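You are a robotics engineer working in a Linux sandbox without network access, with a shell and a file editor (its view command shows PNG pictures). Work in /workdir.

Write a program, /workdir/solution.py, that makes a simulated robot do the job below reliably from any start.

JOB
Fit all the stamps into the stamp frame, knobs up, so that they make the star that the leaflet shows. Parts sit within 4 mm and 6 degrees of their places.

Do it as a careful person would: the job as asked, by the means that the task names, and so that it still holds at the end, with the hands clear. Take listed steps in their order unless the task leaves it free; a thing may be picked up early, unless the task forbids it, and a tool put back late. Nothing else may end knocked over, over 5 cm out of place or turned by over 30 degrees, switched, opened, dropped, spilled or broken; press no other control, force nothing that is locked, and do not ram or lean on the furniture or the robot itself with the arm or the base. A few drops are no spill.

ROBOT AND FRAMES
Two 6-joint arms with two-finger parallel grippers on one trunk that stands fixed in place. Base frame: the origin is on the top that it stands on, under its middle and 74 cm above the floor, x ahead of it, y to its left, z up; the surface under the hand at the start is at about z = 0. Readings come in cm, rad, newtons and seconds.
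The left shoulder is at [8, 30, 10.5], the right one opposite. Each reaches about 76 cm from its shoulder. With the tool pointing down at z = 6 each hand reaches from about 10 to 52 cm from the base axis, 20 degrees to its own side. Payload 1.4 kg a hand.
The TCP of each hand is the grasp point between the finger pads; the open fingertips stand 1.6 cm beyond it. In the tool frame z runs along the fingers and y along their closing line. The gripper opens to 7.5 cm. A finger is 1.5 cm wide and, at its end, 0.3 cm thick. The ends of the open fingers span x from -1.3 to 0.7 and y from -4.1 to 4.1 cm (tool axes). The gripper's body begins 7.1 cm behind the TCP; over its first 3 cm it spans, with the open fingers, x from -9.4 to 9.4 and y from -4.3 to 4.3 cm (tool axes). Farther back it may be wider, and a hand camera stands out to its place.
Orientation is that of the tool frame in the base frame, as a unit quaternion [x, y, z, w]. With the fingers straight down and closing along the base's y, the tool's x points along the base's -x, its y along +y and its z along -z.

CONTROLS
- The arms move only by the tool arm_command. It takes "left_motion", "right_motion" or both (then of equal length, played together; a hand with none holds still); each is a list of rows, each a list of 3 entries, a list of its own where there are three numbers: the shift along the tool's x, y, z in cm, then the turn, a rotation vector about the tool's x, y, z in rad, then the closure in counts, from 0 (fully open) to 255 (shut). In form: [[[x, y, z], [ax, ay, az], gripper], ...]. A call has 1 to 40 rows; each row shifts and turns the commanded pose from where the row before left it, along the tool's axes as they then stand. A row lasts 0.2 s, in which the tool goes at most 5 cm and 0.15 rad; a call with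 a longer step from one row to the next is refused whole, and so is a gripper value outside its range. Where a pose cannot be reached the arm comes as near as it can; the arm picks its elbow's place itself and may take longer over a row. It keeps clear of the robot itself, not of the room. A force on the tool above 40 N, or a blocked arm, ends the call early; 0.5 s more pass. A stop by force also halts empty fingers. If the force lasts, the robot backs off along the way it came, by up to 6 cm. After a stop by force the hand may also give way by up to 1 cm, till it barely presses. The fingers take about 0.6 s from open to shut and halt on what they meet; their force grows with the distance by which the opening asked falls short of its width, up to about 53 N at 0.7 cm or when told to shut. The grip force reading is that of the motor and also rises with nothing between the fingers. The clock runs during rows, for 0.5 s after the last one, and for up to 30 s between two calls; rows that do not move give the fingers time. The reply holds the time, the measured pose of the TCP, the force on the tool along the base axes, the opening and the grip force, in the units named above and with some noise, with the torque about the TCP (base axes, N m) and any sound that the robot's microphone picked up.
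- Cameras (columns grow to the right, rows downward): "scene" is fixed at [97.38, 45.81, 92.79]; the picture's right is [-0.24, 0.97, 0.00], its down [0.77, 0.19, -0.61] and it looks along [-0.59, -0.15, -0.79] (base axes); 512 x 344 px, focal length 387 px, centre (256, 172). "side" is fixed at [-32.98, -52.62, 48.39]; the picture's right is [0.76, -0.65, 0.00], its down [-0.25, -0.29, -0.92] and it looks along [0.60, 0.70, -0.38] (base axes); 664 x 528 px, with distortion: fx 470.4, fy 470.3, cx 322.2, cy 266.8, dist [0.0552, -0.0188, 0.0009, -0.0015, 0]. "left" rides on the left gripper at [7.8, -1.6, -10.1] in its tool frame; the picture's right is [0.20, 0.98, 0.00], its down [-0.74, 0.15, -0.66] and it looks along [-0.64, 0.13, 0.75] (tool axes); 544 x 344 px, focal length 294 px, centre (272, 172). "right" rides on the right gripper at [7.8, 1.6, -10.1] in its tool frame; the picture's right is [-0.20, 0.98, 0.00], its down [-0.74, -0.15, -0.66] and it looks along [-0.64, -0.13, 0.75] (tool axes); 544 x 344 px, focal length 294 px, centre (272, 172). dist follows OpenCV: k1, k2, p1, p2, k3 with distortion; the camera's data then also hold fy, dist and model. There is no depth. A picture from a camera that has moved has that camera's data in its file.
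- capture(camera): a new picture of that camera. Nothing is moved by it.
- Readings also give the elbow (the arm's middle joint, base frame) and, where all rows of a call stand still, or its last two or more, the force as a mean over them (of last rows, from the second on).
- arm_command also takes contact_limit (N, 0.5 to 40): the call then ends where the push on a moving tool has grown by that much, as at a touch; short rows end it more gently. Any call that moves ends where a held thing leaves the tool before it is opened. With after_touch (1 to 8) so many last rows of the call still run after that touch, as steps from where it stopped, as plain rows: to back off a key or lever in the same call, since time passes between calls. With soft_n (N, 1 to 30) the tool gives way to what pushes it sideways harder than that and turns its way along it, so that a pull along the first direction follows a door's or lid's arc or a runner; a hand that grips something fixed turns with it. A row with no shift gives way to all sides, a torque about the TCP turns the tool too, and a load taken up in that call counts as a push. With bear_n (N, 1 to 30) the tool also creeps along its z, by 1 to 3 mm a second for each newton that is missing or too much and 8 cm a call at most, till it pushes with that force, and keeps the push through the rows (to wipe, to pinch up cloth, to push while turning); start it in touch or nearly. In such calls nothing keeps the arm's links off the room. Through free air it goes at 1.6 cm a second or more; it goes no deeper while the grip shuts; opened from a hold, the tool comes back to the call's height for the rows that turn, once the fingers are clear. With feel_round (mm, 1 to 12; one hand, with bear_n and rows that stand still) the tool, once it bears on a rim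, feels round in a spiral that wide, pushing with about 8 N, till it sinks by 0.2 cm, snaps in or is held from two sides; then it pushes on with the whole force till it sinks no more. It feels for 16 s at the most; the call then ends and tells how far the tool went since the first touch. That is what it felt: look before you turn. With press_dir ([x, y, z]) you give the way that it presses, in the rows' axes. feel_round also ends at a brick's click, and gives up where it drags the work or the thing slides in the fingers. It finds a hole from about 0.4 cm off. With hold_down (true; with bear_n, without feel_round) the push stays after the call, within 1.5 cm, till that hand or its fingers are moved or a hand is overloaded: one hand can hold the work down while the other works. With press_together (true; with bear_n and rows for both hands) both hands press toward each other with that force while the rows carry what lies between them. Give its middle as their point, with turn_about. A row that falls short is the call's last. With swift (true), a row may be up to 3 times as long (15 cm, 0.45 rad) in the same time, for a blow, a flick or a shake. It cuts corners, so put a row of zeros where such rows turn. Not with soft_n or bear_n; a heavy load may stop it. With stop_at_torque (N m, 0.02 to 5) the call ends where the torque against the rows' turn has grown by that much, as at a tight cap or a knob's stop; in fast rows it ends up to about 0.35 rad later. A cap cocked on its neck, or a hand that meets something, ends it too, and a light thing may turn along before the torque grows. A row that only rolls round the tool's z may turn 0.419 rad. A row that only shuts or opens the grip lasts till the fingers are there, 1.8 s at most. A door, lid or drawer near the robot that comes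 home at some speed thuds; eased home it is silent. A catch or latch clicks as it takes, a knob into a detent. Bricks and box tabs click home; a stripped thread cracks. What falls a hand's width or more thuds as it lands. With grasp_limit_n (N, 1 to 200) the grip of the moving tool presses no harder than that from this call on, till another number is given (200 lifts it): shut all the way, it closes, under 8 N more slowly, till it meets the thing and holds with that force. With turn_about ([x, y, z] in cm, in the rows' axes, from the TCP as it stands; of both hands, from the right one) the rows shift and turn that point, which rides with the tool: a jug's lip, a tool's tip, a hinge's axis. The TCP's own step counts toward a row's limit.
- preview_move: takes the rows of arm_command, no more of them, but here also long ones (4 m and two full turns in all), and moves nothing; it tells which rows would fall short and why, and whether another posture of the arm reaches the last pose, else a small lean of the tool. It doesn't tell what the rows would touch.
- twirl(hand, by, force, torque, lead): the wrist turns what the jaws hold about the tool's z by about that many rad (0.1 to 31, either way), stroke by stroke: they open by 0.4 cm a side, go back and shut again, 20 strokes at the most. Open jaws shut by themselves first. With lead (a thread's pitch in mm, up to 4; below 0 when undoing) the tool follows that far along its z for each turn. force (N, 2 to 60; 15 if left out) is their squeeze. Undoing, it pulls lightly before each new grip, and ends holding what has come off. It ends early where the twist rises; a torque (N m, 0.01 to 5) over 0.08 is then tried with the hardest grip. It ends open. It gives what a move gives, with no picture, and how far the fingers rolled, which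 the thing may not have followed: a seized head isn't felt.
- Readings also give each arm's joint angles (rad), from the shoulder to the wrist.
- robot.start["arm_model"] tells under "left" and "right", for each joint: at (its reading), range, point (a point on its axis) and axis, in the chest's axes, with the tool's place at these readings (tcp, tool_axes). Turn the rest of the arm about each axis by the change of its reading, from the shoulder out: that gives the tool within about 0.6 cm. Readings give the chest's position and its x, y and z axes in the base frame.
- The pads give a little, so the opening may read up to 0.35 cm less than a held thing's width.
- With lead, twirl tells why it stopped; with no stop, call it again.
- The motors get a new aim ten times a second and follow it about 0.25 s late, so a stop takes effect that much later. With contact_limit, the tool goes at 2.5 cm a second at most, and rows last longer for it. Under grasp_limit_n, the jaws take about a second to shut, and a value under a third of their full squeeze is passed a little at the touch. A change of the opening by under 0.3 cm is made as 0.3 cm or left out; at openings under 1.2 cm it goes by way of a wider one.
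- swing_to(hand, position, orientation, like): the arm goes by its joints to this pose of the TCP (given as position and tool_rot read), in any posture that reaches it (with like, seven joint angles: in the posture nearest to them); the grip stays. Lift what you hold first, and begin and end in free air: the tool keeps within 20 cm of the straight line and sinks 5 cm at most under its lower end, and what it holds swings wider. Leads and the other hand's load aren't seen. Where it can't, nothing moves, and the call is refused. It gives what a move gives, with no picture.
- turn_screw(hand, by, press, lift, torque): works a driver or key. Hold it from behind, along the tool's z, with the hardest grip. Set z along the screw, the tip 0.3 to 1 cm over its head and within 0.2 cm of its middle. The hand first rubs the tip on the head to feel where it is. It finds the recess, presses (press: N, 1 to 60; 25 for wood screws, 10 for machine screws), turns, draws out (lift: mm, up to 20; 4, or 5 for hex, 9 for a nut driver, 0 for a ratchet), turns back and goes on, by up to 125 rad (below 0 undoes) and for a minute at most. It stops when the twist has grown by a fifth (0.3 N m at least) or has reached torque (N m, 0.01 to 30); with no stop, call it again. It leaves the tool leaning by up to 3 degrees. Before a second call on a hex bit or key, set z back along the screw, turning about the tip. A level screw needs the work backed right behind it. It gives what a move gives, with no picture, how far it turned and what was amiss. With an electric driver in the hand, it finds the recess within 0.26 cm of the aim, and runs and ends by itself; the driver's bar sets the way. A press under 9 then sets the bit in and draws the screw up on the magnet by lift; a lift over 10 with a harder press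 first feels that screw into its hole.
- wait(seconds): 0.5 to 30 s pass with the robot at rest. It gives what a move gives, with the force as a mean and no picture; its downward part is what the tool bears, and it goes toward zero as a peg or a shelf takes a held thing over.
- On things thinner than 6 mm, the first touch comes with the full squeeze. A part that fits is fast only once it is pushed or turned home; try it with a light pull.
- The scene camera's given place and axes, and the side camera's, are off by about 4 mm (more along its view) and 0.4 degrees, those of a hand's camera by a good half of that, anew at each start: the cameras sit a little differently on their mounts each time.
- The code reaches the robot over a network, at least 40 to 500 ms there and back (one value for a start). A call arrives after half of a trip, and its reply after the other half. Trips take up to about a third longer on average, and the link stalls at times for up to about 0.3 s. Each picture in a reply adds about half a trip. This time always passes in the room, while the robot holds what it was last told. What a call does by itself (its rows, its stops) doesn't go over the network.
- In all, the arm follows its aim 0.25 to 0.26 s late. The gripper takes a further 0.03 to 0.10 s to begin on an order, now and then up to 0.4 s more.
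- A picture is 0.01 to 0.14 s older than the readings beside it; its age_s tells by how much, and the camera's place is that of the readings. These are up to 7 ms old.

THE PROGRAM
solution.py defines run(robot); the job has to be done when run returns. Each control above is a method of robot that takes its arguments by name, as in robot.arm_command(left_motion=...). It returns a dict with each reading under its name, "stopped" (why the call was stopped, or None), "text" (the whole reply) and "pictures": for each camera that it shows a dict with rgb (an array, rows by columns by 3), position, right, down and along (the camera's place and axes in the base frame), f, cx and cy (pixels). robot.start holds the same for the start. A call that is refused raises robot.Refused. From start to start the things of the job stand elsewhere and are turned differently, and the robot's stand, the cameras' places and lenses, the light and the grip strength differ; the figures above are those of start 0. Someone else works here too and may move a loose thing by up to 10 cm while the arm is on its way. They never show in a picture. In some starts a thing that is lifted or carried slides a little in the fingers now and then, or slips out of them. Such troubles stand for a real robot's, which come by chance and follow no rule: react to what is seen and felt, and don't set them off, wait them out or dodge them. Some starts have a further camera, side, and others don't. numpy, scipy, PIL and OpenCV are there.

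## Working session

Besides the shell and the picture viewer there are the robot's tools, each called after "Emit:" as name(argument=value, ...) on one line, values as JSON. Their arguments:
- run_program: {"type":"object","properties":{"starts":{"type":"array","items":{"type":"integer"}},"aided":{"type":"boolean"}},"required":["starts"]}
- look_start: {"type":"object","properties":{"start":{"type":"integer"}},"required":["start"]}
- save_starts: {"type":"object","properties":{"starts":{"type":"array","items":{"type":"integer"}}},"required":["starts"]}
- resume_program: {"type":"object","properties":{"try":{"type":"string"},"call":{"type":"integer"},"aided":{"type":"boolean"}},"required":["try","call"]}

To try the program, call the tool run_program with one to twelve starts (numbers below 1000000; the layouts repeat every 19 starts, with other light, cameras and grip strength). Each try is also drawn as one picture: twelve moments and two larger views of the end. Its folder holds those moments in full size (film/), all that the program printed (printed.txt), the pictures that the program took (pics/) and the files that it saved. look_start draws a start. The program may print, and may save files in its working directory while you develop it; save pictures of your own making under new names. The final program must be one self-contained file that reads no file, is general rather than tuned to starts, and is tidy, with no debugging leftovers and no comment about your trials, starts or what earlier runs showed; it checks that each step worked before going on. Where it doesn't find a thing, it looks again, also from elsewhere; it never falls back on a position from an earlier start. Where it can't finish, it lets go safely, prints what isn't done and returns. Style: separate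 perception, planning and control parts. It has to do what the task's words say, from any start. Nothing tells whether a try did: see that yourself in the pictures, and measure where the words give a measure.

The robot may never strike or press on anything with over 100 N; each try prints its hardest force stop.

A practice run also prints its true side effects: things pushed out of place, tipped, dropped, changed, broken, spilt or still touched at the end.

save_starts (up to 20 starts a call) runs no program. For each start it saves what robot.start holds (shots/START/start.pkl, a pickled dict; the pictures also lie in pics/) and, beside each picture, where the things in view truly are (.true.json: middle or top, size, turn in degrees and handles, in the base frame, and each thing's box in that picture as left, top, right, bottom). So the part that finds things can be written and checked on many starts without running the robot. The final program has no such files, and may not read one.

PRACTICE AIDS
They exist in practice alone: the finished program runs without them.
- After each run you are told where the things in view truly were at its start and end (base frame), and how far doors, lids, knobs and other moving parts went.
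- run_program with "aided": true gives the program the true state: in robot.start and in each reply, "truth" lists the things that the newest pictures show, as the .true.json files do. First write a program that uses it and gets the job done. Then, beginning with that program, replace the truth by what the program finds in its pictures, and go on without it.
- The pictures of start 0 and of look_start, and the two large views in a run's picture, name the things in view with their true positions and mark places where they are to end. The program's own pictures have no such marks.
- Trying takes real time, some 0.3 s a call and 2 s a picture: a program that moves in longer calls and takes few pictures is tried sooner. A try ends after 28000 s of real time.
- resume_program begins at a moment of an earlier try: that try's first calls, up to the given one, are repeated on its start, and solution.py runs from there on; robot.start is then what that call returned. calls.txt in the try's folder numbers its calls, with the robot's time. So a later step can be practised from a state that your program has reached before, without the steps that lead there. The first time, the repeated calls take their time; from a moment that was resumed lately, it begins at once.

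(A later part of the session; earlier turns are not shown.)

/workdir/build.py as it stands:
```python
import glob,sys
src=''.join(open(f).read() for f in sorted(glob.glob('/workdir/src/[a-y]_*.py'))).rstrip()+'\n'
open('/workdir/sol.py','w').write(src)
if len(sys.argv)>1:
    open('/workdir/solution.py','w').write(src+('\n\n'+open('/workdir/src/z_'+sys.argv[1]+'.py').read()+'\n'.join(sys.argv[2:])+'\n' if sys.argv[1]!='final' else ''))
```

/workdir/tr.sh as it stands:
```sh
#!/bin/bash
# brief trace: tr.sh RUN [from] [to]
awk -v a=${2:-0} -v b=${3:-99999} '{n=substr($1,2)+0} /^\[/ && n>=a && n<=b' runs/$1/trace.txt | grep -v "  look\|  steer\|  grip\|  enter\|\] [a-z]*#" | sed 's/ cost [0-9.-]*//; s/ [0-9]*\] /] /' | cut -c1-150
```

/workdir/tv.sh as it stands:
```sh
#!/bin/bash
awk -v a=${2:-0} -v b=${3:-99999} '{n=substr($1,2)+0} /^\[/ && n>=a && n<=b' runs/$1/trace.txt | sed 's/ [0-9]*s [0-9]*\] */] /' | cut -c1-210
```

Emit:
run_program(starts=[46,49,54,21,22,23])

```text
start 46: the program ran to its end; ended at 937 s after 660 calls; force stops 0; side effects: none; picture: runs/014_start46/film.png
truly, at the start (base frame, cm): stamp frame middle [30.2, -22.2, 1.3], turned -94.0 degrees; small square stamp middle [22.2, -48.0, 2.0], turned 169.0 degrees; small square stamp middle [57.1, 26.8, 2.0], turned 120.0 degrees; small square stamp middle [37.3, -68.8, 2.0], turned 128.0 degrees; small square stamp middle [12.2, -2.4, 2.0], turned -136.0 degrees; large triangle stamp middle [10.8, -52.9, 2.0], turned -116.0 degrees; large triangle stamp middle [41.2, 11.0, 2.0], turned 7.0 degrees; large triangle stamp middle [55.4, -50.4, 2.0], turned -149.0 degrees; large triangle stamp middle [25.0, 23.0, 2.0], turned 70.0 degrees; small triangle stamp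 middle [14.2, -39.9, 2.0], turned 80.0 degrees; small triangle stamp middle [39.3, 25.1, 2.0], turned 163.0 degrees; small triangle stamp middle [34.0, -49.7, 2.0], turned -26.0 degrees; small triangle stamp middle [62.7, 9.2, 2.0], turned 22.0 degrees; small triangle stamp middle [27.1, -60.9, 2.0], turned 69.0 degrees; small triangle stamp middle [51.3, -61.2, 2.0], turned -101.0 degrees; small triangle stamp middle [39.0, -2.0, 2.0], turned -165.0 degrees
truly, at the end (base frame, cm): stamp frame middle [30.2, -22.2, 1.3], turned -94.0 degrees; small square stamp middle [22.1, -29.3, 3.6], turned 176.0 degrees; small square stamp middle [23.1, -14.0, 3.6], turned 86.0 degrees; small square stamp middle [38.4, -15.0, 3.6], turned -94.0 degrees; small square stamp middle [37.4, -30.4, 3.6], turned 86.0 degrees; large triangle stamp middle [29.7, -29.8, 3.6], turned -4.0 degrees; large triangle stamp middle [22.6, -21.7, 3.6], turned -94.0 degrees; large triangle stamp middle [37.9, -22.7, 3.6], turned 86.0 degrees; large triangle stamp middle [30.7, -14.5, 3.6], turned 176.0 degrees; small triangle stamp middle [22.7, -19.1, 3.6], turned 176.0 degrees; small triangle stamp middle [33.4, -14.6, 3.6], turned 85.0 degrees; small triangle stamp middle [37.7, -25.4, 3.6], turned -3.0 degrees; small triangle stamp middle [27.1, -29.7, 3.6], turned -94.0 degrees; small triangle stamp middle [32.4, -30.0, 3.6], turned 176.0 degrees; small triangle stamp middle [28.2, -14.3, 3.6], turned -4.0 degrees; small triangle stamp middle [22.3, -24.3, 3.6], turned 86.0 degrees
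Setback: the stamp lies differently than planned
Setback: the stamp lies differently than planned
All stamps sit in their places.

start 49: the program ran to its end; ended at 808 s after 714 calls; force stops 0; side effects: none; picture: runs/014_start49/film.png
truly, at the start (base frame, cm): stamp frame middle [35.6, -20.3, 1.3], turned -89.0 degrees; small square stamp middle [32.1, -38.7, 2.0], turned -131.0 degrees; small square stamp middle [63.3, 6.9, 2.0], turned 157.0 degrees; small square stamp middle [29.2, -65.8, 2.0], turned 9.0 degrees; small square stamp middle [51.1, 17.1, 2.0], turned -45.0 degrees; large triangle stamp middle [7.7, -62.4, 2.0], turned -129.0 degrees; large triangle stamp middle [43.9, 3.7, 2.0], turned -65.0 degrees; large triangle stamp middle [43.6, -40.4, 2.0], turned 88.0 degrees; large triangle stamp middle [20.5, 17.8, 2.0], turned 123.0 degrees; small triangle stamp middle [19.5, -47.0, 2.0], turned 174.0 degrees; small triangle stamp middle [14.1, 5.7, 2.0], turned -61.0 degrees; small triangle stamp middle [27.8, -55.6, 2.0], turned -55.0 degrees; small triangle stamp middle [31.0, 32.7, 2.0], turned 73.0 degrees; small triangle stamp middle [41.5, -55.1, 2.0], turned -97.0 degrees; small triangle stamp middle [49.4, -54.2, 2.0], turned -155.0 degrees; small triangle stamp middle [30.0, 23.0, 2.0], turned 74.0 degrees
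truly, at the end (base frame, cm): stamp frame middle [35.6, -20.3, 1.3], turned -89.0 degrees; small square stamp middle [27.7, -12.8, 3.6], turned -88.0 degrees; small square stamp middle [43.5, -27.8, 3.6], turned 2.0 degrees; small square stamp middle [28.1, -28.2, 3.6], turned 91.0 degrees; small square stamp middle [43.0, -12.4, 3.6], turned -88.0 degrees; large triangle stamp middle [35.8, -27.9, 3.6], turned 1.0 degrees; large triangle stamp middle [27.9, -20.4, 3.6], turned -89.0 degrees; large triangle stamp middle [43.3, -20.0, 3.6], turned 92.0 degrees; large triangle stamp middle [35.4, -12.6, 3.6], turned -179.0 degrees; small triangle stamp middle [33.1, -28.1, 3.6], turned -88.0 degrees; small triangle stamp middle [27.8, -17.9, 3.6], turned -179.0 degrees; small triangle stamp middle [43.4, -22.8, 3.6], turned 1.0 degrees; small triangle stamp middle [38.1, -12.5, 3.6], turned 92.0 degrees; small triangle stamp middle [32.8, -12.7, 3.6], turned 2.0 degrees; small triangle stamp middle [43.2, -17.4, 3.6], turned -88.0 degrees; small triangle stamp middle [27.9, -22.9, 3.6], turned 92.0 degrees
Setback: the stamp lies differently than planned
Setback: the teal one isn't where it was expected
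All stamps sit in their places.

start 54: the program ran to its end; ended at 861 s after 733 calls; force stops 0; side effects: none; picture: runs/014_start54/film.png
truly, at the start (base frame, cm): stamp frame middle [34.2, -16.7, 1.3], turned -88.0 degrees; small square stamp middle [41.7, -47.8, 2.0], turned 130.0 degrees; small square stamp middle [45.8, 15.5, 2.0], turned 89.0 degrees; small square stamp middle [39.4, -59.6, 2.0], turned 89.0 degrees; small square stamp middle [14.7, -1.9, 2.0], turned 111.0 degrees; large triangle stamp middle [28.4, -47.4, 2.0], turned 43.0 degrees; large triangle stamp middle [43.3, 3.7, 2.0], turned -169.0 degrees; large triangle stamp middle [11.0, -47.7, 2.0], turned -165.0 degrees; large triangle stamp middle [29.2, 22.3, 2.0], turned 43.0 degrees; small triangle stamp middle [20.9, -59.4, 2.0], turned -89.0 degrees; small triangle stamp middle [44.8, 29.2, 2.0], turned -59.0 degrees; small triangle stamp middle [18.0, -36.3, 2.0], turned 143.0 degrees; small triangle stamp middle [60.4, 6.3, 2.0], turned 161.0 degrees; small triangle stamp middle [51.1, -50.6, 2.0], turned 163.0 degrees; small triangle stamp middle [43.7, -72.3, 2.0], turned -16.0 degrees; small triangle stamp middle [55.1, 19.1, 2.0], turned -25.0 degrees
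truly, at the end (base frame, cm): stamp frame middle [34.2, -16.7, 1.3], turned -88.0 degrees; small square stamp middle [26.7, -24.7, 3.6], turned -178.0 degrees; small square stamp middle [42.1, -24.2, 3.6], turned 2.0 degrees; small square stamp middle [41.5, -8.8, 3.6], turned -177.0 degrees; small square stamp middle [26.2, -9.4, 3.6], turned 92.0 degrees; large triangle stamp middle [41.9, -16.4, 3.6], turned 92.0 degrees; large triangle stamp middle [33.7, -9.0, 3.6], turned -178.0 degrees; large triangle stamp middle [26.5, -17.0, 3.6], turned -88.0 degrees; large triangle stamp middle [34.4, -24.4, 3.6], turned 2.0 degrees; small triangle stamp middle [42.0, -19.0, 3.6], turned 2.0 degrees; small triangle stamp middle [36.4, -8.9, 3.6], turned 91.0 degrees; small triangle stamp middle [26.4, -14.4, 3.6], turned -178.0 degrees; small triangle stamp middle [31.8, -24.6, 3.6], turned -89.0 degrees; small triangle stamp middle [37.1, -24.4, 3.6], turned -178.0 degrees; small triangle stamp middle [41.8, -13.8, 3.6], turned -87.0 degrees; small triangle stamp middle [31.2, -9.2, 3.6], turned 2.0 degrees
All stamps sit in their places.

start 21: the program ran to its end; ended at 958 s after 732 calls; force stops 0; side effects: none; picture: runs/014_start21/film.png
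truly, at the start (base frame, cm): stamp frame middle [35.0, -27.4, 1.3], turned -85.0 degrees; small square stamp middle [28.0, -60.7, 2.0], turned 176.0 degrees; small square stamp middle [45.7, 23.1, 2.0], turned 115.0 degrees; small square stamp middle [16.7, -58.2, 2.0], turned -166.0 degrees; small square stamp middle [36.9, 13.9, 2.0], turned 117.0 degrees; large triangle stamp middle [17.3, -69.7, 2.0], turned -98.0 degrees; large triangle stamp middle [44.7, 2.6, 2.0], turned -41.0 degrees; large triangle stamp middle [46.9, -51.2, 2.0], turned 77.0 degrees; large triangle stamp middle [22.6, 10.6, 2.0], turned 124.0 degrees; small triangle stamp middle [43.3, -69.7, 2.0], turned 144.0 degrees; small triangle stamp middle [45.9, 14.0, 2.0], turned 124.0 degrees; small triangle stamp middle [59.0, -58.5, 2.0], turned -65.0 degrees; small triangle stamp middle [64.3, 18.2, 2.0], turned 67.0 degrees; small triangle stamp middle [14.4, -45.2, 2.0], turned 85.0 degrees; small triangle stamp middle [31.3, -51.4, 2.0], turned -118.0 degrees; small triangle stamp middle [55.2, 8.0, 2.0], turned -5.0 degrees
truly, at the end (base frame, cm): stamp frame middle [35.0, -27.4, 1.3], turned -85.0 degrees; small square stamp middle [28.0, -35.8, 3.6], turned -175.0 degrees; small square stamp middle [41.9, -19.1, 3.6], turned 5.0 degrees; small square stamp middle [26.6, -20.5, 3.6], turned -85.0 degrees; small square stamp middle [43.3, -34.4, 3.6], turned 5.0 degrees; large triangle stamp middle [35.7, -35.1, 3.6], turned 5.0 degrees; large triangle stamp middle [27.3, -28.2, 3.6], turned -85.0 degrees; large triangle stamp middle [42.6, -26.8, 3.6], turned 95.0 degrees; large triangle stamp middle [34.3, -19.8, 3.6], turned -175.0 degrees; small triangle stamp middle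 [27.1, -25.6, 3.6], turned -175.0 degrees; small triangle stamp middle [42.9, -29.3, 3.6], turned 5.0 degrees; small triangle stamp middle [37.0, -19.5, 3.6], turned 95.0 degrees; small triangle stamp middle [33.0, -35.4, 3.6], turned -86.0 degrees; small triangle stamp middle [27.5, -30.7, 3.6], turned 95.0 degrees; small triangle stamp middle [42.4, -24.1, 3.6], turned -85.0 degrees; small triangle stamp middle [38.3, -34.9, 3.6], turned -175.0 degrees
Setback: the stamp lies differently than planned
All stamps sit in their places.

start 22: the program ran to its end; ended at 859 s after 620 calls; force stops 0; side effects: none; picture: runs/014_start22/film.png
truly, at the start (base frame, cm): stamp frame middle [30.8, 20.0, 1.3], turned -89.0 degrees; small square stamp middle [27.9, -11.2, 2.0], turned 167.0 degrees; small square stamp middle [50.2, 61.8, 2.0], turned 158.0 degrees; small square stamp middle [57.0, -10.0, 2.0], turned 28.0 degrees; small square stamp middle [40.6, 52.2, 2.0], turned 162.0 degrees; large triangle stamp middle [10.4, 4.3, 2.0], turned 111.0 degrees; large triangle stamp middle [38.5, 40.5, 2.0], turned -99.0 degrees; large triangle stamp middle [44.0, -0.5, 2.0], turned 82.0 degrees; large triangle stamp middle [11.0, 51.0, 2.0], turned 70.0 degrees; small triangle stamp middle [37.2, -21.2, 2.0], turned -149.0 degrees; small triangle stamp middle [21.1, 63.3, 2.0], turned 97.0 degrees; small triangle stamp middle [25.0, -21.4, 2.0], turned 140.0 degrees; small triangle stamp middle [54.4, 51.8, 2.0], turned 175.0 degrees; small triangle stamp middle [41.8, -12.6, 2.0], turned 26.0 degrees; small triangle stamp middle [47.4, -26.3, 2.0], turned -61.0 degrees; small triangle stamp middle [37.4, 62.7, 2.0], turned 138.0 degrees
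truly, at the end (base frame, cm): stamp frame middle [30.8, 20.0, 1.3], turned -89.0 degrees; small square stamp middle [38.6, 12.5, 3.6], turned -179.0 degrees; small square stamp middle [38.3, 27.9, 3.6], turned 91.0 degrees; small square stamp middle [22.9, 27.6, 3.6], turned 91.0 degrees; small square stamp middle [23.2, 12.2, 3.6], turned 91.0 degrees; large triangle stamp middle [23.1, 19.9, 3.6], turned -89.0 degrees; large triangle stamp middle [30.6, 27.7, 3.6], turned -179.0 degrees; large triangle stamp middle [38.5, 20.1, 3.6], turned 91.0 degrees; large triangle stamp middle [30.9, 12.3, 3.6], turned 1.0 degrees; small triangle stamp middle [28.3, 12.2, 3.6], turned -88.0 degrees; small triangle stamp middle [38.5, 17.5, 3.6], turned 1.0 degrees; small triangle stamp middle [23.0, 22.4, 3.6], turned -179.0 degrees; small triangle stamp middle [33.2, 27.7, 3.6], turned 91.0 degrees; small triangle stamp middle [33.6, 12.3, 3.6], turned -179.0 degrees; small triangle stamp middle [38.4, 22.8, 3.6], turned -89.0 degrees; small triangle stamp middle [23.1, 17.3, 3.6], turned 92.0 degrees
All stamps sit in their places.

start 23: the program ran to its end; ended at 915 s after 701 calls; force stops 0; side effects: none; picture: runs/014_start23/film.png
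truly, at the start (base frame, cm): stamp frame middle [26.9, -18.3, 1.3], turned -98.0 degrees; small square stamp middle [14.9, -39.4, 2.0], turned 5.0 degrees; small square stamp middle [29.0, 2.0, 2.0], turned 159.0 degrees; small square stamp middle [56.1, -61.9, 2.0], turned 54.0 degrees; small square stamp middle [61.6, 19.0, 2.0], turned 105.0 degrees; large triangle stamp middle [4.1, -45.3, 2.0], turned 89.0 degrees; large triangle stamp middle [42.0, 9.0, 2.0], turned -131.0 degrees; large triangle stamp middle [46.3, -27.2, 2.0], turned 70.0 degrees; large triangle stamp middle [15.4, 18.6, 2.0], turned -145.0 degrees; small triangle stamp middle [34.8, -52.6, 2.0], turned 88.0 degrees; small triangle stamp middle [28.3, 32.3, 2.0], turned 80.0 degrees; small triangle stamp middle [25.7, -46.3, 2.0], turned 177.0 degrees; small triangle stamp middle [34.6, 19.8, 2.0], turned -73.0 degrees; small triangle stamp middle [34.3, -36.9, 2.0], turned 119.0 degrees; small triangle stamp middle [44.2, -56.8, 2.0], turned -106.0 degrees; small triangle stamp middle [45.6, -4.7, 2.0], turned -23.0 degrees
truly, at the end (base frame, cm): stamp frame middle [26.9, -18.3, 1.3], turned -98.0 degrees; small square stamp middle [33.4, -27.1, 3.6], turned 82.0 degrees; small square stamp middle [20.4, -9.6, 3.6], turned 172.0 degrees; small square stamp middle [18.1, -24.8, 3.6], turned 82.0 degrees; small square stamp middle [35.6, -11.9, 3.6], turned -8.0 degrees; large triangle stamp middle [19.3, -17.2, 3.6], turned -98.0 degrees; large triangle stamp middle [27.9, -10.7, 3.6], turned 172.0 degrees; large triangle stamp middle [34.5, -19.4, 3.6], turned 81.0 degrees; large triangle stamp middle [25.8, -26.0, 3.6], turned -8.0 degrees; small triangle stamp middle [19.7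, -14.5, 3.6], turned 172.0 degrees; small triangle stamp middle [30.6, -11.0, 3.6], turned 80.0 degrees; small triangle stamp middle [23.3, -25.6, 3.6], turned -98.0 degrees; small triangle stamp middle [34.2, -22.1, 3.6], turned -9.0 degrees; small triangle stamp middle [28.4, -26.4, 3.6], turned 172.0 degrees; small triangle stamp middle [18.8, -19.9, 3.6], turned 81.0 degrees; small triangle stamp middle [25.4, -10.4, 3.6], turned -8.0 degrees
Setback: the stamp has tipped in the fingers
All stamps sit in their places.
```

```bash
cd /workdir; cat ends.py; python ends.py 014; for s in 46 49 54 21 22 23; do echo == $s; ./tr.sh 014_start$s | grep -v "PICK\|PUT\|PLACED\|FOUND" ; done
```

```text
# montage of the last scene pictures of runs, cropped round the frame
import sys,glob,cv2,numpy as np
tiles=[]
for r in sys.argv[1:]:
  for d in sorted(glob.glob(f'runs/{r}*')):
    im=cv2.imread(sorted(glob.glob(d+'/film/*.png'))[-1]); im=cv2.resize(im,(480,300),interpolation=cv2.INTER_AREA)
    cv2.putText(im,d[5:],(20,20),0,.6,(0,255,0),2); tiles.append(im)
while len(tiles)%3: tiles.append(0*tiles[0])
cv2.imwrite('v/a.png',np.vstack([np.hstack(tiles[i:i+3]) for i in range(0,len(tiles),3)]))
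== 46
[76 193s] SETBACK the stamp lies differently than planned
[104 232s] SETBACK the stamp lies differently than planned
[167 318s] RELAY left blue#144(12.2,-2.3,6.95,44/0.4) tilt 0 -> [14.   -1.85]
[394 601s] RELAY left red#78(40.4,25.5,6.84,-62/0.6) tilt 10 -> [14.   -1.78]
[443 670s] RELAY left red#126(61.1,8.8,6.58,158/1.0) tilt 48 -> [16.    0.18]
[540 796s] RELAY right teal#156(47.9,-73.8,7.10,-43/0.2) tilt 42 -> [ 26.  -53.8]
[600 867s] ADJUST right teal#132(23.4,-25.4,1.63,-139/0.1) tilt 10 -> [-3.39  6.77]
== 49
[106 153s] SETBACK the stamp lies differently than planned
[119 166s] RELAY left blue#102(62.5,6.9,7.10,-24/0.5) tilt 42 -> [ 16.   -10.43]
[167 232s] RELAY left blue#72(53.4,10.3,7.74,45/0.1) tilt 20 -> [ 16.   -10.48]
[536 612s] SETBACK the teal one isn't where it was expected
[545 623s] RELAY right teal#120(55.7,-66.9,6.83,-108/1.1) tilt 48 -> [ 34.   -46.38]
[593 677s] RELAY left teal#156(30.4,22.1,6.99,-151/0.4) tilt 10 -> [14.   5.7]
[643 731s] ADJUST right white#150(35.5,-28.8,1.61,1/0.1) tilt 10 -> [-0.   -8.47]
== 54
[125 168s] RELAY left blue#72(46.0,15.6,7.42,-1/0.4) tilt 10 -> [14.   -2.71]
[299 352s] RELAY left white#162(29.9,21.9,7.09,43/0.6) tilt 10 -> [14.   -4.85]
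[431 511s] RELAY left red#108(61.3,7.2,6.52,-64/0.9) tilt 42 -> [14.    1.17]
[560 673s] RELAY right teal#126(43.4,-72.9,8.23,119/0.9) tilt 35 -> [ 26.   -54.84]
[591 711s] ADJUST right teal#96(28.0,-20.2,1.61,-133/0.1) tilt 10 -> [-6.77 -3.39]
[608 730s] ADJUST right teal#114(30.8,-10.0,1.61,137/0.1) tilt 10 -> [-3.39  6.77]
[630 752s] ADJUST right teal#114(30.8,-10.0,1.61,136/0.1) tilt 10 -> [-3.39  6.77]
[648 771s] ADJUST right red#90(41.6,-19.9,1.63,138/0.1) tilt 10 -> [ 6.77 -3.39]
[676 798s] ADJUST right red#78(37.9,-9.8,1.62,-132/0.0) tilt 10 -> [3.39 6.77]
== 21
[109 218s] RELAY left blue#72(45.5,23.4,6.65,25/1.0) tilt 10 -> [16.   -1.91]
[155 280s] RELAY left blue#174(36.7,14.3,7.20,27/0.7) tilt 10 -> [16.   -1.93]
[353 494s] RELAY left red#78(47.2,14.1,7.74,-101/0.7) tilt 10 -> [16.   -1.62]
[406 558s] RELAY right red#108(44.2,-69.2,6.72,-82/0.7) tilt 35 -> [ 16.   -57.66]
[450 613s] RELAY left red#120(64.2,17.5,6.59,-158/0.8) tilt 42 -> [16.   -1.67]
[500 678s] RELAY right red#150(57.0,-57.4,6.43,70/1.1) tilt 42 -> [ 16.   -57.66]
[607 802s] RELAY left teal#84(54.7,7.5,8.61,129/1.2) tilt 28 -> [16.   -1.69]
[648 860s] RELAY right teal#156(54.5,-67.0,7.77,37/0.7) tilt 42 -> [ 32.  -49.7]
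[727 948s] SETBACK the stamp lies differently than planned
== 22
[119 190s] RELAY right blue#114(56.6,-9.7,8.40,28/1.0) tilt 28 -> [12.   -6.85]
[266 373s] RELAY right white#174(10.4,4.1,7.01,111/0.3) tilt 10 -> [16.   -0.99]
[396 553s] RELAY right red#168(25.7,-21.5,7.08,-85/0.2) tilt 10 -> [16.   -0.98]
[494 682s] RELAY right teal#96(40.7,-13.9,7.09,162/0.7) tilt 10 -> [16.   -0.97]
[548 760s] RELAY right teal#102(45.6,-26.1,6.85,74/0.6) tilt 10 -> [16.   -0.98]
== 23
[102 179s] RELAY left blue#120(61.6,18.6,7.83,14/0.5) tilt 35 -> [24.    1.97]
[153 248s] RELAY right blue#180(56.3,-62.4,7.51,54/0.3) tilt 35 -> [ 20.   -56.12]
[229 335s] SETBACK the stamp has tipped in the fingers
[230 335s] RELAY right white#102(27.0,-10.9,7.21,-178/25.0) tilt 19 -> [ 20.   -54.19]
[321 451s] RELAY left white#174(14.9,19.0,7.19,-145/0.3) tilt 9 -> [26.    1.74]
[469 636s] RELAY left red#114(33.4,20.0,7.25,62/0.4) tilt 10 -> [24.   -0.24]
[637 832s] ADJUST right white#102(18.4,-17.6,1.60,-98/0.0) tilt 10 -> [0.   8.47]
```

View /workdir/v/a.png

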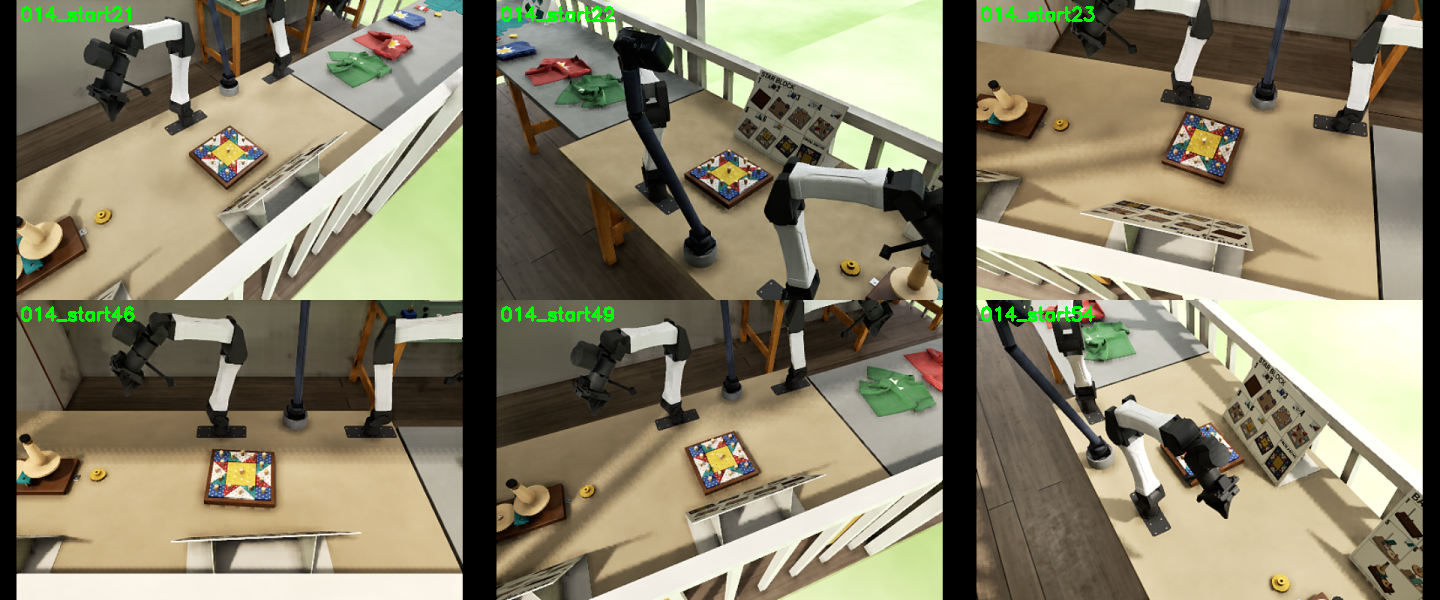

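```bash
cd /workdir; ./tv.sh 014_start21 700 740 | cut -c1-230; echo; ./tv.sh 014_start46 66 110 | cut -c1-200
```

```text
[700] look r [30.46 -3.44 10.4 ] yeH94 fr97 bl96 le79 |  yellow#168(30.6,-3.3,6.76,21/0.9) [-0.11  0.04  0.61]
[700] PUT right yellow#168(30.6,-3.3,6.76,21/0.9) tilt 10 cost 0.13 -> [0. 0.]
[702] look r [ 32.68 -27.93  10.97] fr100 yeH96 bl91 bl90 wh92 wh91 le95 |  yellow#168(32.6,-27.9,7.33,5/4.0) [-0.11  0.04  0.61]
[708] look r [ 34.85 -27.24   7.07] fr95 yeH96 bl90 te95 bl91 wh84 wh90 te84 le91 re77 re58 |  yellow#168(35.0,-27.1,3.45,5/0.1) [-0.1   0.04  0.6 ]
[708] steer 0.036 tol 0.073
[713] look r [ 34.82 -27.28   5.76] fr93 yeH84 bl92 te92 bl87 wh84 wh93 te87 re81 le97 re73 |  yellow#168(35.0,-27.2,2.14,4/0.2) [-0.09  0.05  0.59]
[713] enter 0.16
[718] look r [ 34.87 -27.22   5.38] fr94 yeH93 bl92 te98 bl88 wh84 wh97 te90 re86 le96 re73 |  yellow#168(35.0,-27.1,1.77,5/0.1) [-0.09  0.05  0.58]
[718] steer 0.062 tol 0.07
[719] grip 2.6 2.58
[721] look r [ 32.63 -27.89  11.32] fr100 ye90 wh88 bl85 bl91 wh83 wh88 te94 re93 bl84 le85 te77 re67 re80 te76 |   
[721] PLACED yellow off [ 0.04 -0.03] 0.2 of 17
[723] look r [ 33.68 -28.51  13.89] fr100 ye94 wh92 re86 bl97 wh91 te80 bl86 re82 wh96 bl83 le81 re70 te72 |   
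[725] look r [ 33.2  -25.89  14.  ] fr96 ye93 re80 wh94 wh91 te93 bl86 wh99 bl95 le72 te75 re74 te71 re88 |   
[725] PICK right red#150(37.3,-20.0,2.54,-130/2.4) tilt 10 cost 0.29 -> [3.39 6.77]
[727] look r [ 34.47 -20.51  11.32] fr92 re82 bl99 wh98 wh94 ye90 bl86 wh89 le91 te91 te74 re77 te68 |   
[727] SETBACK the stamp lies differently than planned
[729] look r [ 33.91 -28.22  13.96] fr100 ye96 wh94 re85 bl89 wh90 bl88 re88 wh93 bl83 le81 re71 te72 te78 |   
[731] look r [ 33.35 -25.78  14.04] fr95 ye94 wh91 wh92 te90 bl85 wh100 bl94 le72 te66 re75 re74 te80 re60 |   
[732] frame#144(35.0,-27.1,0.01,5/0.0)
[732] leaflet#138(53.3,-25.7,0.01,1/0.2)
[732] blue#72(42.0,-18.8,1.61,-85/0.1)
[732] red#78(42.2,-29.9,1.60,140/0.2)
[732] teal#84(39.0,-33.7,1.61,-40/0.0)
[732] blue#90(28.0,-35.4,1.61,95/0.1)
[732] blue#96(26.7,-20.1,1.60,95/0.1)
[732] white#102(35.8,-35.6,1.61,5/0.1)
[732] red#108(27.9,-24.4,1.61,-40/0.0)
[732] teal#114(28.4,-31.1,1.61,-130/0.0)
[732] red#120(32.2,-34.3,1.61,49/0.1)
[732] teal#126(41.5,-23.0,1.61,50/0.1)
[732] white#132(43.5,-26.4,1.62,95/0.2)
[732] red#150(37.8,-20.0,1.62,-130/0.1)
[732] teal#156(30.9,-20.6,1.60,140/0.0)
[732] white#162(26.5,-27.8,1.61,-85/0.1)
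[732] yellow#168(35.1,-27.1,1.61,5/0.0)
[732] blue#174(43.3,-34.0,1.61,-85/0.1)
[732] white#180(34.3,-18.6,1.62,-175/0.1)

[66] look r [ 37.38 -61.41  14.37] bl88 te82 te83 wh95 |   
[68] look r [ 44.92 -52.66  14.11] wh85 bl85 te73 te76 |   
[70] look r [ 19.67 -48.45  14.11] bl92 re83 te93 wh90 |   
[72] look r [ 15.03 -42.96  13.2 ] bl81 re80 re81 bl67 te57 wh*83 |   
[74] look r [ 18.26 -39.86  13.03] fr100 wh95 re82 te62 wh91 bl71 re78 |   
[74] PICK right blue#84(22.1,-48.2,-0.00,-10/0.0) tilt 10 cost 0.23 -> [7.62 7.62]
[76] look r [ 20.46 -45.77  11.19] fi92 re87 te86 wh96 bl87 wh90 te85 bl72 |   
[76] SETBACK the stamp lies differently than planned
[76] PICK right blue#96(37.3,-69.0,-0.00,38/0.0) tilt 20 cost 0.81 -> [ 7.62 -7.62]
[78] look r [ 36.78 -63.47  11.62] fi90 bl90 te82 |   
[80] look r [ 37.25 -68.49   6.15] fi88 bl88 te92 |   
[82] grip 0 1.27
[84] look r [ 37.1  -68.6   11.64] blH86 te85 |  blue#96(37.2,-69.0,8.18,37/0.7) [-0.24  0.03  0.53]
[84] PUT right blue#96(37.2,-69.0,8.18,37/0.7) tilt 20 cost 0.15 -> [ 7.62 -7.62]
[86] look r [ 35.35 -20.38  10.91] blH85 te92 ye89 wh88 re72 le71 fr75 |  blue#96(35.3,-20.5,7.42,175/8.3) [-0.23  0.02  0.53]
[89] look r [ 37.93 -15.91   6.95] fr81 blH84 te90 ye98 wh87 re63 le68 |  blue#96(38.1,-15.6,3.47,176/0.4) [-0.22  0.01  0.53]
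[89] steer 0.173 tol 0.178
[91] look r [ 38.01 -15.84   5.6 ] fr81 blH84 te84 ye99 wh79 re64 |  blue#96(38.2,-15.5,2.13,176/0.2) [-0.21  0.01  0.52]
[91] enter 0.36
[95] look r [ 38.33 -15.51   5.17] fr81 blH88 te84 ye99 wh82 re65 |  blue#96(38.5,-15.2,1.70,176/0.0) [-0.21  0.01  0.52]
[99] look r [ 38.33 -15.37   5.3 ] fr81 blH82 te85 ye98 wh90 re63 |  blue#96(38.5,-15.0,1.83,176/0.2) [-0.21  0.01  0.51]
[99] steer 0.049 tol 0.07
[100] grip 2.6 2.56
[102] look r [ 35.48 -19.42  11.22] fi90 bl85 te94 ye91 wh86 wh90 re70 le77 fr79 |   
[102] PLACED blue off [-0.01 -0.03] -0.2 of 1
[102] PICK right blue#84(19.0,-52.3,0.00,-11/0.0) tilt 10 cost 0.42 -> [-7.62 -7.62]
[104] look r [ 19.65 -49.48  11.1 ] fi96 wh93 te90 re95 bl92 |   
[104] SETBACK the stamp lies differently than planned
[104] PICK left blue#72(57.2,26.7,-0.00,29/0.0) tilt 20 cost 1.45 -> [7.62 7.62]
[107] look l [51.65 28.07 11.44] fi95 bl88 re80 |   
[109] look l [56.77 27.09  5.83] fi93 bl81 re80 |   
```

```bash
cd /workdir; cp -r src src_bak_ctx4; python build.py dev MOST_SETBACKS=50 MOST_STEPS=200 DROP=0.4; tail -3 solution.py
```

```text
MOST_SETBACKS=50
MOST_STEPS=200
DROP=0.4
```

Emit:
run_program(starts=[1011,1012,1013,1014], aided=true)

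```text
start 1011: the program ran to its end; ended at 6390 s after 3352 calls; force stops 0; side effects: none; picture: runs/015_start1011/film.png
truly, at the start (base frame, cm): stamp frame middle [26.9, -18.3, 1.3], turned -98.0 degrees; small square stamp middle [14.9, -39.4, 2.0], turned 5.0 degrees; small square stamp middle [29.0, 2.0, 2.0], turned 159.0 degrees; small square stamp middle [56.1, -61.9, 2.0], turned 54.0 degrees; small square stamp middle [61.6, 19.0, 2.0], turned 105.0 degrees; large triangle stamp middle [4.1, -45.3, 2.0], turned 89.0 degrees; large triangle stamp middle [42.0, 9.0, 2.0], turned -131.0 degrees; large triangle stamp middle [46.3, -27.2, 2.0], turned 70.0 degrees; large triangle stamp middle [15.4, 18.6, 2.0], turned -145.0 degrees; small triangle stamp middle [34.8, -52.6, 2.0], turned 88.0 degrees; small triangle stamp middle [28.3, 32.3, 2.0], turned 80.0 degrees; small triangle stamp middle [25.7, -46.3, 2.0], turned 177.0 degrees; small triangle stamp middle [34.6, 19.8, 2.0], turned -73.0 degrees; small triangle stamp middle [34.3, -36.9, 2.0], turned 119.0 degrees; small triangle stamp middle [44.2, -56.8, 2.0], turned -106.0 degrees; small triangle stamp middle [45.6, -4.7, 2.0], turned -23.0 degrees
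truly, at the end (base frame, cm): stamp frame middle [26.9, -18.3, 1.3], turned -98.0 degrees; small square stamp middle [20.4, -9.7, 3.6], turned 171.0 degrees; small square stamp middle [18.1, -24.8, 3.6], turned 82.0 degrees; small square stamp middle [35.5, -11.9, 3.6], turned -9.0 degrees; large triangle stamp middle [19.2, -17.2, 3.6], turned -98.0 degrees; large triangle stamp middle [27.7, -10.8, 3.6], turned 170.0 degrees; large triangle stamp middle [25.5, -25.9, 3.6], turned -8.0 degrees; large triangle stamp middle [34.5, -19.5, 3.6], turned 82.0 degrees; small triangle stamp middle [34.1, -22.2, 3.6], turned -9.0 degrees; small triangle stamp middle [19.6, -14.7, 3.6], turned 171.0 degrees; small triangle stamp middle [23.0, -25.5, 3.6], turned -98.0 degrees; small triangle stamp middle [13.0, -14.4, 1.3], turned 147.0 degrees; small triangle stamp middle [34.3, -36.9, 2.0], turned 119.0 degrees; small triangle stamp middle [44.2, -56.8, 2.0], turned -106.0 degrees; small triangle stamp middle [45.7, -4.7, 2.0], turned -24.0 degrees; small triangle stamp middle [48.8, -47.7, 2.0], turned -108.0 degrees
Setback: the stamp has slipped out
Setback: the stamp has slipped out
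Setback: the stamp lies differently than planned
Setback: the fingers did not close on the knob
Setback: the stamp has tipped in the fingers
Setback: the stamp has slipped out
Setback: the stamp has slipped out
Setback: the stamp has slipped out
Setback: the stamp has slipped out
Setback: the stamp has slipped out
Setback: the stamp has slipped out
Setback: the stamp has slipped out
Setback: the stamp has slipped out
Setback: the stamp has slipped out
Setback: the red one isn't where it was expected
Setback: the red one isn't where it was expected
Setback: the red one isn't where it was expected
Setback: the red one isn't where it was expected
Setback: the fingers did not close on the knob
Setback: the stamp has slipped out
Setback: the stamp has slipped out
Setback: the stamp has slipped out
Setback: the stamp has slipped out
Setback: no stamp can be fetched
Setback: the red one isn't where it was expected
Setback: the red one isn't where it was expected
Setback: the fingers did not close on the knob
Setback: no stamp can be fetched
Setback: no stamp can be fetched
Setback: no stamp can be fetched
Setback: no stamp can be fetched
Setback: no stamp can be fetched
Setback: no stamp can be fetched
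Setback: no stamp can be fetched
Setback: no stamp can be fetched
Setback: no stamp can be fetched
Setback: no stamp can be fetched
Setback: no stamp can be fetched
Setback: no stamp can be fetched
Setback: no stamp can be fetched
Setback: no stamp can be fetched
Setback: no stamp can be fetched
Setback: no stamp can be fetched
Setback: no stamp can be fetched
Setback: no stamp can be fetched
Setback: no stamp can be fetched
Setback: no stamp can be fetched
Setback: no stamp can be fetched
Setback: no stamp can be fetched
Setback: no stamp can be fetched
Setback: no stamp can be fetched
Not in place: red, teal, teal, teal, teal, yellow

start 1012: the program ran to its end; ended at 6670 s after 4120 calls; force stops 0; side effects: none; picture: runs/015_start1012/film.png
truly, at the start (base frame, cm): stamp frame middle [35.9, 21.0, 1.3], turned -179.0 degrees; small square stamp middle [13.0, 11.5, 2.0], turned -3.0 degrees; small square stamp middle [51.3, 48.5, 2.0], turned -22.0 degrees; small square stamp middle [44.0, -31.9, 2.0], turned 137.0 degrees; small square stamp middle [16.7, 51.2, 2.0], turned 170.0 degrees; large triangle stamp middle [12.7, -7.8, 2.0], turned 95.0 degrees; large triangle stamp middle [31.0, 67.1, 2.0], turned 150.0 degrees; large triangle stamp middle [55.2, -18.5, 2.0], turned -114.0 degrees; large triangle stamp middle [44.5, 67.0, 2.0], turned -71.0 degrees; small triangle stamp middle [23.5, -16.0, 2.0], turned 29.0 degrees; small triangle stamp middle [61.3, 66.2, 2.0], turned 28.0 degrees; small triangle stamp middle [45.3, -2.2, 2.0], turned 56.0 degrees; small triangle stamp middle [40.9, 51.1, 2.0], turned 6.0 degrees; small triangle stamp middle [26.8, 1.5, 2.0], turned -80.0 degrees; small triangle stamp middle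 [23.2, -25.1, 2.0], turned 173.0 degrees; small triangle stamp middle [40.9, 42.8, 2.0], turned 4.0 degrees
truly, at the end (base frame, cm): stamp frame middle [35.9, 21.0, 1.3], turned -179.0 degrees; small square stamp middle [43.4, 28.8, 3.6], turned -179.0 degrees; small square stamp middle [43.8, 13.5, 3.6], turned -88.0 degrees; small square stamp middle [28.4, 13.1, 3.6], turned -89.0 degrees; small square stamp middle [28.1, 28.4, 3.6], turned 91.0 degrees; large triangle stamp middle [36.2, 13.3, 3.6], turned 1.0 degrees; large triangle stamp middle [43.7, 21.1, 3.6], turned 91.0 degrees; large triangle stamp middle [35.7, 28.7, 3.6], turned -179.0 degrees; large triangle stamp middle [28.3, 20.9, 3.6], turned -89.0 degrees; small triangle stamp middle [38.4, 28.8, 3.6], turned 90.0 degrees; small triangle stamp middle [33.4, 13.1, 3.6], turned -90.0 degrees; small triangle stamp middle [43.7, 18.5, 3.6], turned 2.0 degrees; small triangle stamp middle [28.3, 23.4, 3.6], turned -180.0 degrees; small triangle stamp middle [43.6, 23.7, 3.6], turned -88.0 degrees; small triangle stamp middle [49.7, 20.6, 0.6], turned 87.0 degrees; small triangle stamp middle [33.1, 28.5, 3.6], turned 2.0 degrees
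Setback: the stamp has slipped out
Setback: the stamp lies differently than planned
Setback: the arm fell short
Setback: the stamp has slipped out
Setback: the stamp has slipped out
Setback: the stamp has slipped out
Setback: the stamp has slipped out
Setback: the stamp has slipped out
Setback: the stamp has slipped out
Setback: the stamp has slipped out
Setback: stopped in row 7 (left hand): the held thing left the tool; the commanded pose is now the measured one
Setback: the stamp has slipped out
Setback: no stamp can be fetched
Setback: no stamp can be fetched
Setback: no stamp can be fetched
Setback: no stamp can be fetched
Setback: no stamp can be fetched
Setback: no stamp can be fetched
Setback: no stamp can be fetched
Setback: no stamp can be fetched
Setback: the stamp has slipped out
Setback: no stamp can be fetched
Setback: no stamp can be fetched
Setback: no stamp can be fetched
Setback: no stamp can be fetched
Setback: no stamp can be fetched
Setback: no stamp can be fetched
Setback: no stamp can be fetched
Setback: no stamp can be fetched
Setback: no stamp can be fetched
Setback: no stamp can be fetched
Setback: no stamp can be fetched
Setback: no stamp can be fetched
Setback: no stamp can be fetched
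Setback: the stamp lies differently than planned
Setback: the fingers did not close on the knob
Setback: no stamp can be fetched
Setback: no stamp can be fetched
Setback: no stamp can be fetched
Setback: no stamp can be fetched
Setback: no stamp can be fetched
Setback: no stamp can be fetched
Setback: no stamp can be fetched
Setback: no stamp can be fetched
Setback: no stamp can be fetched
Setback: no stamp can be fetched
Setback: no stamp can be fetched
Setback: no stamp can be fetched
Setback: no stamp can be fetched
Setback: no stamp can be fetched
Setback: no stamp can be fetched
Not in place: teal, yellow

start 1013: the program ran to its end; ended at 1338 s after 778 calls; force stops 0; side effects: none; picture: runs/015_start1013/film.png
truly, at the start (base frame, cm): stamp frame middle [34.4, 10.4, 1.3], turned -87.0 degrees; small square stamp middle [30.6, -31.8, 2.0], turned -175.0 degrees; small square stamp middle [47.8, 53.1, 2.0], turned -69.0 degrees; small square stamp middle [4.4, -14.2, 2.0], turned -16.0 degrees; small square stamp middle [33.8, 44.1, 2.0], turned -9.0 degrees; large triangle stamp middle [25.5, -19.3, 2.0], turned -99.0 degrees; large triangle stamp middle [44.8, 31.3, 2.0], turned -110.0 degrees; large triangle stamp middle [40.1, -8.9, 2.0], turned 90.0 degrees; large triangle stamp middle [11.5, 49.0, 2.0], turned 46.0 degrees; small triangle stamp middle [44.3, -40.4, 2.0], turned -93.0 degrees; small triangle stamp middle [25.2, 60.2, 2.0], turned 123.0 degrees; small triangle stamp middle [53.4, -32.9, 2.0], turned -65.0 degrees; small triangle stamp middle [57.7, 42.3, 2.0], turned -14.0 degrees; small triangle stamp middle [35.6, -23.3, 2.0], turned 82.0 degrees; small triangle stamp middle [16.9, -16.7, 2.0],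 turned -7.0 degrees; small triangle stamp middle [16.1, 28.3, 2.0], turned 109.0 degrees
truly, at the end (base frame, cm): stamp frame middle [34.4, 10.4, 1.3], turned -87.0 degrees; small square stamp middle [26.4, 17.7, 3.6], turned 93.0 degrees; small square stamp middle [42.4, 3.0, 3.6], turned 3.0 degrees; small square stamp middle [41.7, 18.4, 3.6], turned -177.0 degrees; small square stamp middle [27.1, 2.3, 3.6], turned -87.0 degrees; large triangle stamp middle [34.9, 2.7, 3.6], turned 3.0 degrees; large triangle stamp middle [34.0, 18.1, 3.6], turned -177.0 degrees; large triangle stamp middle [42.1, 10.7, 3.6], turned 93.0 degrees; large triangle stamp middle [26.7, 9.9, 3.6], turned -87.0 degrees; small triangle stamp middle [32.2, 2.5, 3.6], turned -87.0 degrees; small triangle stamp middle [42.2, 8.1, 3.6], turned 3.0 degrees; small triangle stamp middle [26.6, 12.6, 3.6], turned -177.0 degrees; small triangle stamp middle [36.6, 18.2, 3.6], turned 92.0 degrees; small triangle stamp middle [26.8, 7.4, 3.6], turned 92.0 degrees; small triangle stamp middle [37.4, 2.8, 3.6], turned -177.0 degrees; small triangle stamp middle [42.0, 13.2, 3.6], turned -88.0 degrees
Setback: the stamp has slipped out
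Setback: the stamp has slipped out
Setback: the stamp lies differently than planned
Setback: the stamp has slipped out
Setback: the stamp has slipped out
Setback: the stamp lies differently than planned
Setback: the stamp lies differently than planned
Setback: the stamp has slipped out
Setback: the stamp has slipped out
Setback: the stamp has slipped out
All stamps sit in their places.

start 1014: the program ran to its end; ended at 1092 s after 807 calls; force stops 0; side effects: none; picture: runs/015_start1014/film.png
truly, at the start (base frame, cm): stamp frame middle [27.2, 28.3, 1.3], turned -89.0 degrees; small square stamp middle [53.7, 3.3, 2.0], turned 159.0 degrees; small square stamp middle [35.4, 64.7, 2.0], turned -54.0 degrees; small square stamp middle [35.8, 11.8, 2.0], turned 168.0 degrees; small square stamp middle [18.0, 75.7, 2.0], turned 154.0 degrees; large triangle stamp middle [26.2, 7.8, 2.0], turned -93.0 degrees; large triangle stamp middle [34.5, 53.1, 2.0], turned -71.0 degrees; large triangle stamp middle [45.3, 9.4, 2.0], turned 82.0 degrees; large triangle stamp middle [16.8, 61.2, 2.0], turned 176.0 degrees; small triangle stamp middle [16.9, 0.2, 2.0], turned 156.0 degrees; small triangle stamp middle [44.5, 65.3, 2.0], turned 146.0 degrees; small triangle stamp middle [12.3, -10.4, 2.0], turned 118.0 degrees; small triangle stamp middle [46.1, 56.4, 2.0], turned 77.0 degrees; small triangle stamp middle [24.5, -8.6, 2.0], turned -153.0 degrees; small triangle stamp middle [41.8, -17.1, 2.0], turned 158.0 degrees; small triangle stamp middle [65.4, 63.7, 2.0], turned 55.0 degrees
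truly, at the end (base frame, cm): stamp frame middle [27.2, 28.3, 1.3], turned -89.0 degrees; small square stamp middle [19.4, 35.8, 3.6], turned -179.0 degrees; small square stamp middle [19.7, 20.5, 3.6], turned -89.0 degrees; small square stamp middle [34.8, 36.1, 3.6], turned -179.0 degrees; small square stamp middle [35.1, 20.8, 3.6], turned 91.0 degrees; large triangle stamp middle [19.6, 28.1, 3.6], turned -89.0 degrees; large triangle stamp middle [27.1, 36.0, 3.6], turned -179.0 degrees; large triangle stamp middle [35.0, 28.4, 3.6], turned 91.0 degrees; large triangle stamp middle [27.4, 20.6, 3.6], turned 1.0 degrees; small triangle stamp middle [19.5, 30.7, 3.6], turned -179.0 degrees; small triangle stamp middle [29.7, 36.1, 3.6], turned 91.0 degrees; small triangle stamp middle [35.0, 25.7, 3.6], turned 1.0 degrees; small triangle stamp middle [24.7, 20.5, 3.6], turned -88.0 degrees; small triangle stamp middle [34.8, 31.0, 3.6], turned -89.0 degrees; small triangle stamp middle [30.0, 21.7, 2.7], turned 116.0 degrees; small triangle stamp middle [24.5, 36.0, 3.6], turned 2.0 degrees
Setback: the stamp has slipped out
Setback: the stamp has slipped out
Setback: the stamp has slipped out
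Setback: the stamp has slipped out
Setback: the stamp has slipped out
Setback: the stamp has slipped out
Setback: the stamp has slipped out
Setback: the red one isn't where it was expected
Setback: the stamp lies differently than planned
Setback: the stamp has slipped out
Setback: no stamp can be fetched
Setback: no stamp can be fetched
Setback: no stamp can be fetched
Setback: no stamp can be fetched
Setback: no stamp can be fetched
Setback: no stamp can be fetched
Setback: no stamp can be fetched
Setback: no stamp can be fetched
Setback: no stamp can be fetched
Setback: no stamp can be fetched
Setback: no stamp can be fetched
Setback: no stamp can be fetched
Setback: no stamp can be fetched
Setback: no stamp can be fetched
Setback: no stamp can be fetched
Setback: no stamp can be fetched
Setback: no stamp can be fetched
Setback: no stamp can be fetched
Setback: no stamp can be fetched
Setback: no stamp can be fetched
Setback: no stamp can be fetched
Setback: no stamp can be fetched
Setback: no stamp can be fetched
Setback: no stamp can be fetched
Setback: no stamp can be fetched
Setback: no stamp can be fetched
Setback: no stamp can be fetched
Setback: no stamp can be fetched
Setback: no stamp can be fetched
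Setback: no stamp can be fetched
Setback: no stamp can be fetched
Setback: no stamp can be fetched
Setback: no stamp can be fetched
Setback: no stamp can be fetched
Setback: no stamp can be fetched
Setback: no stamp can be fetched
Setback: no stamp can be fetched
Setback: no stamp can be fetched
Setback: no stamp can be fetched
Setback: no stamp can be fetched
Setback: no stamp can be fetched
Not in place: teal, yellow
```

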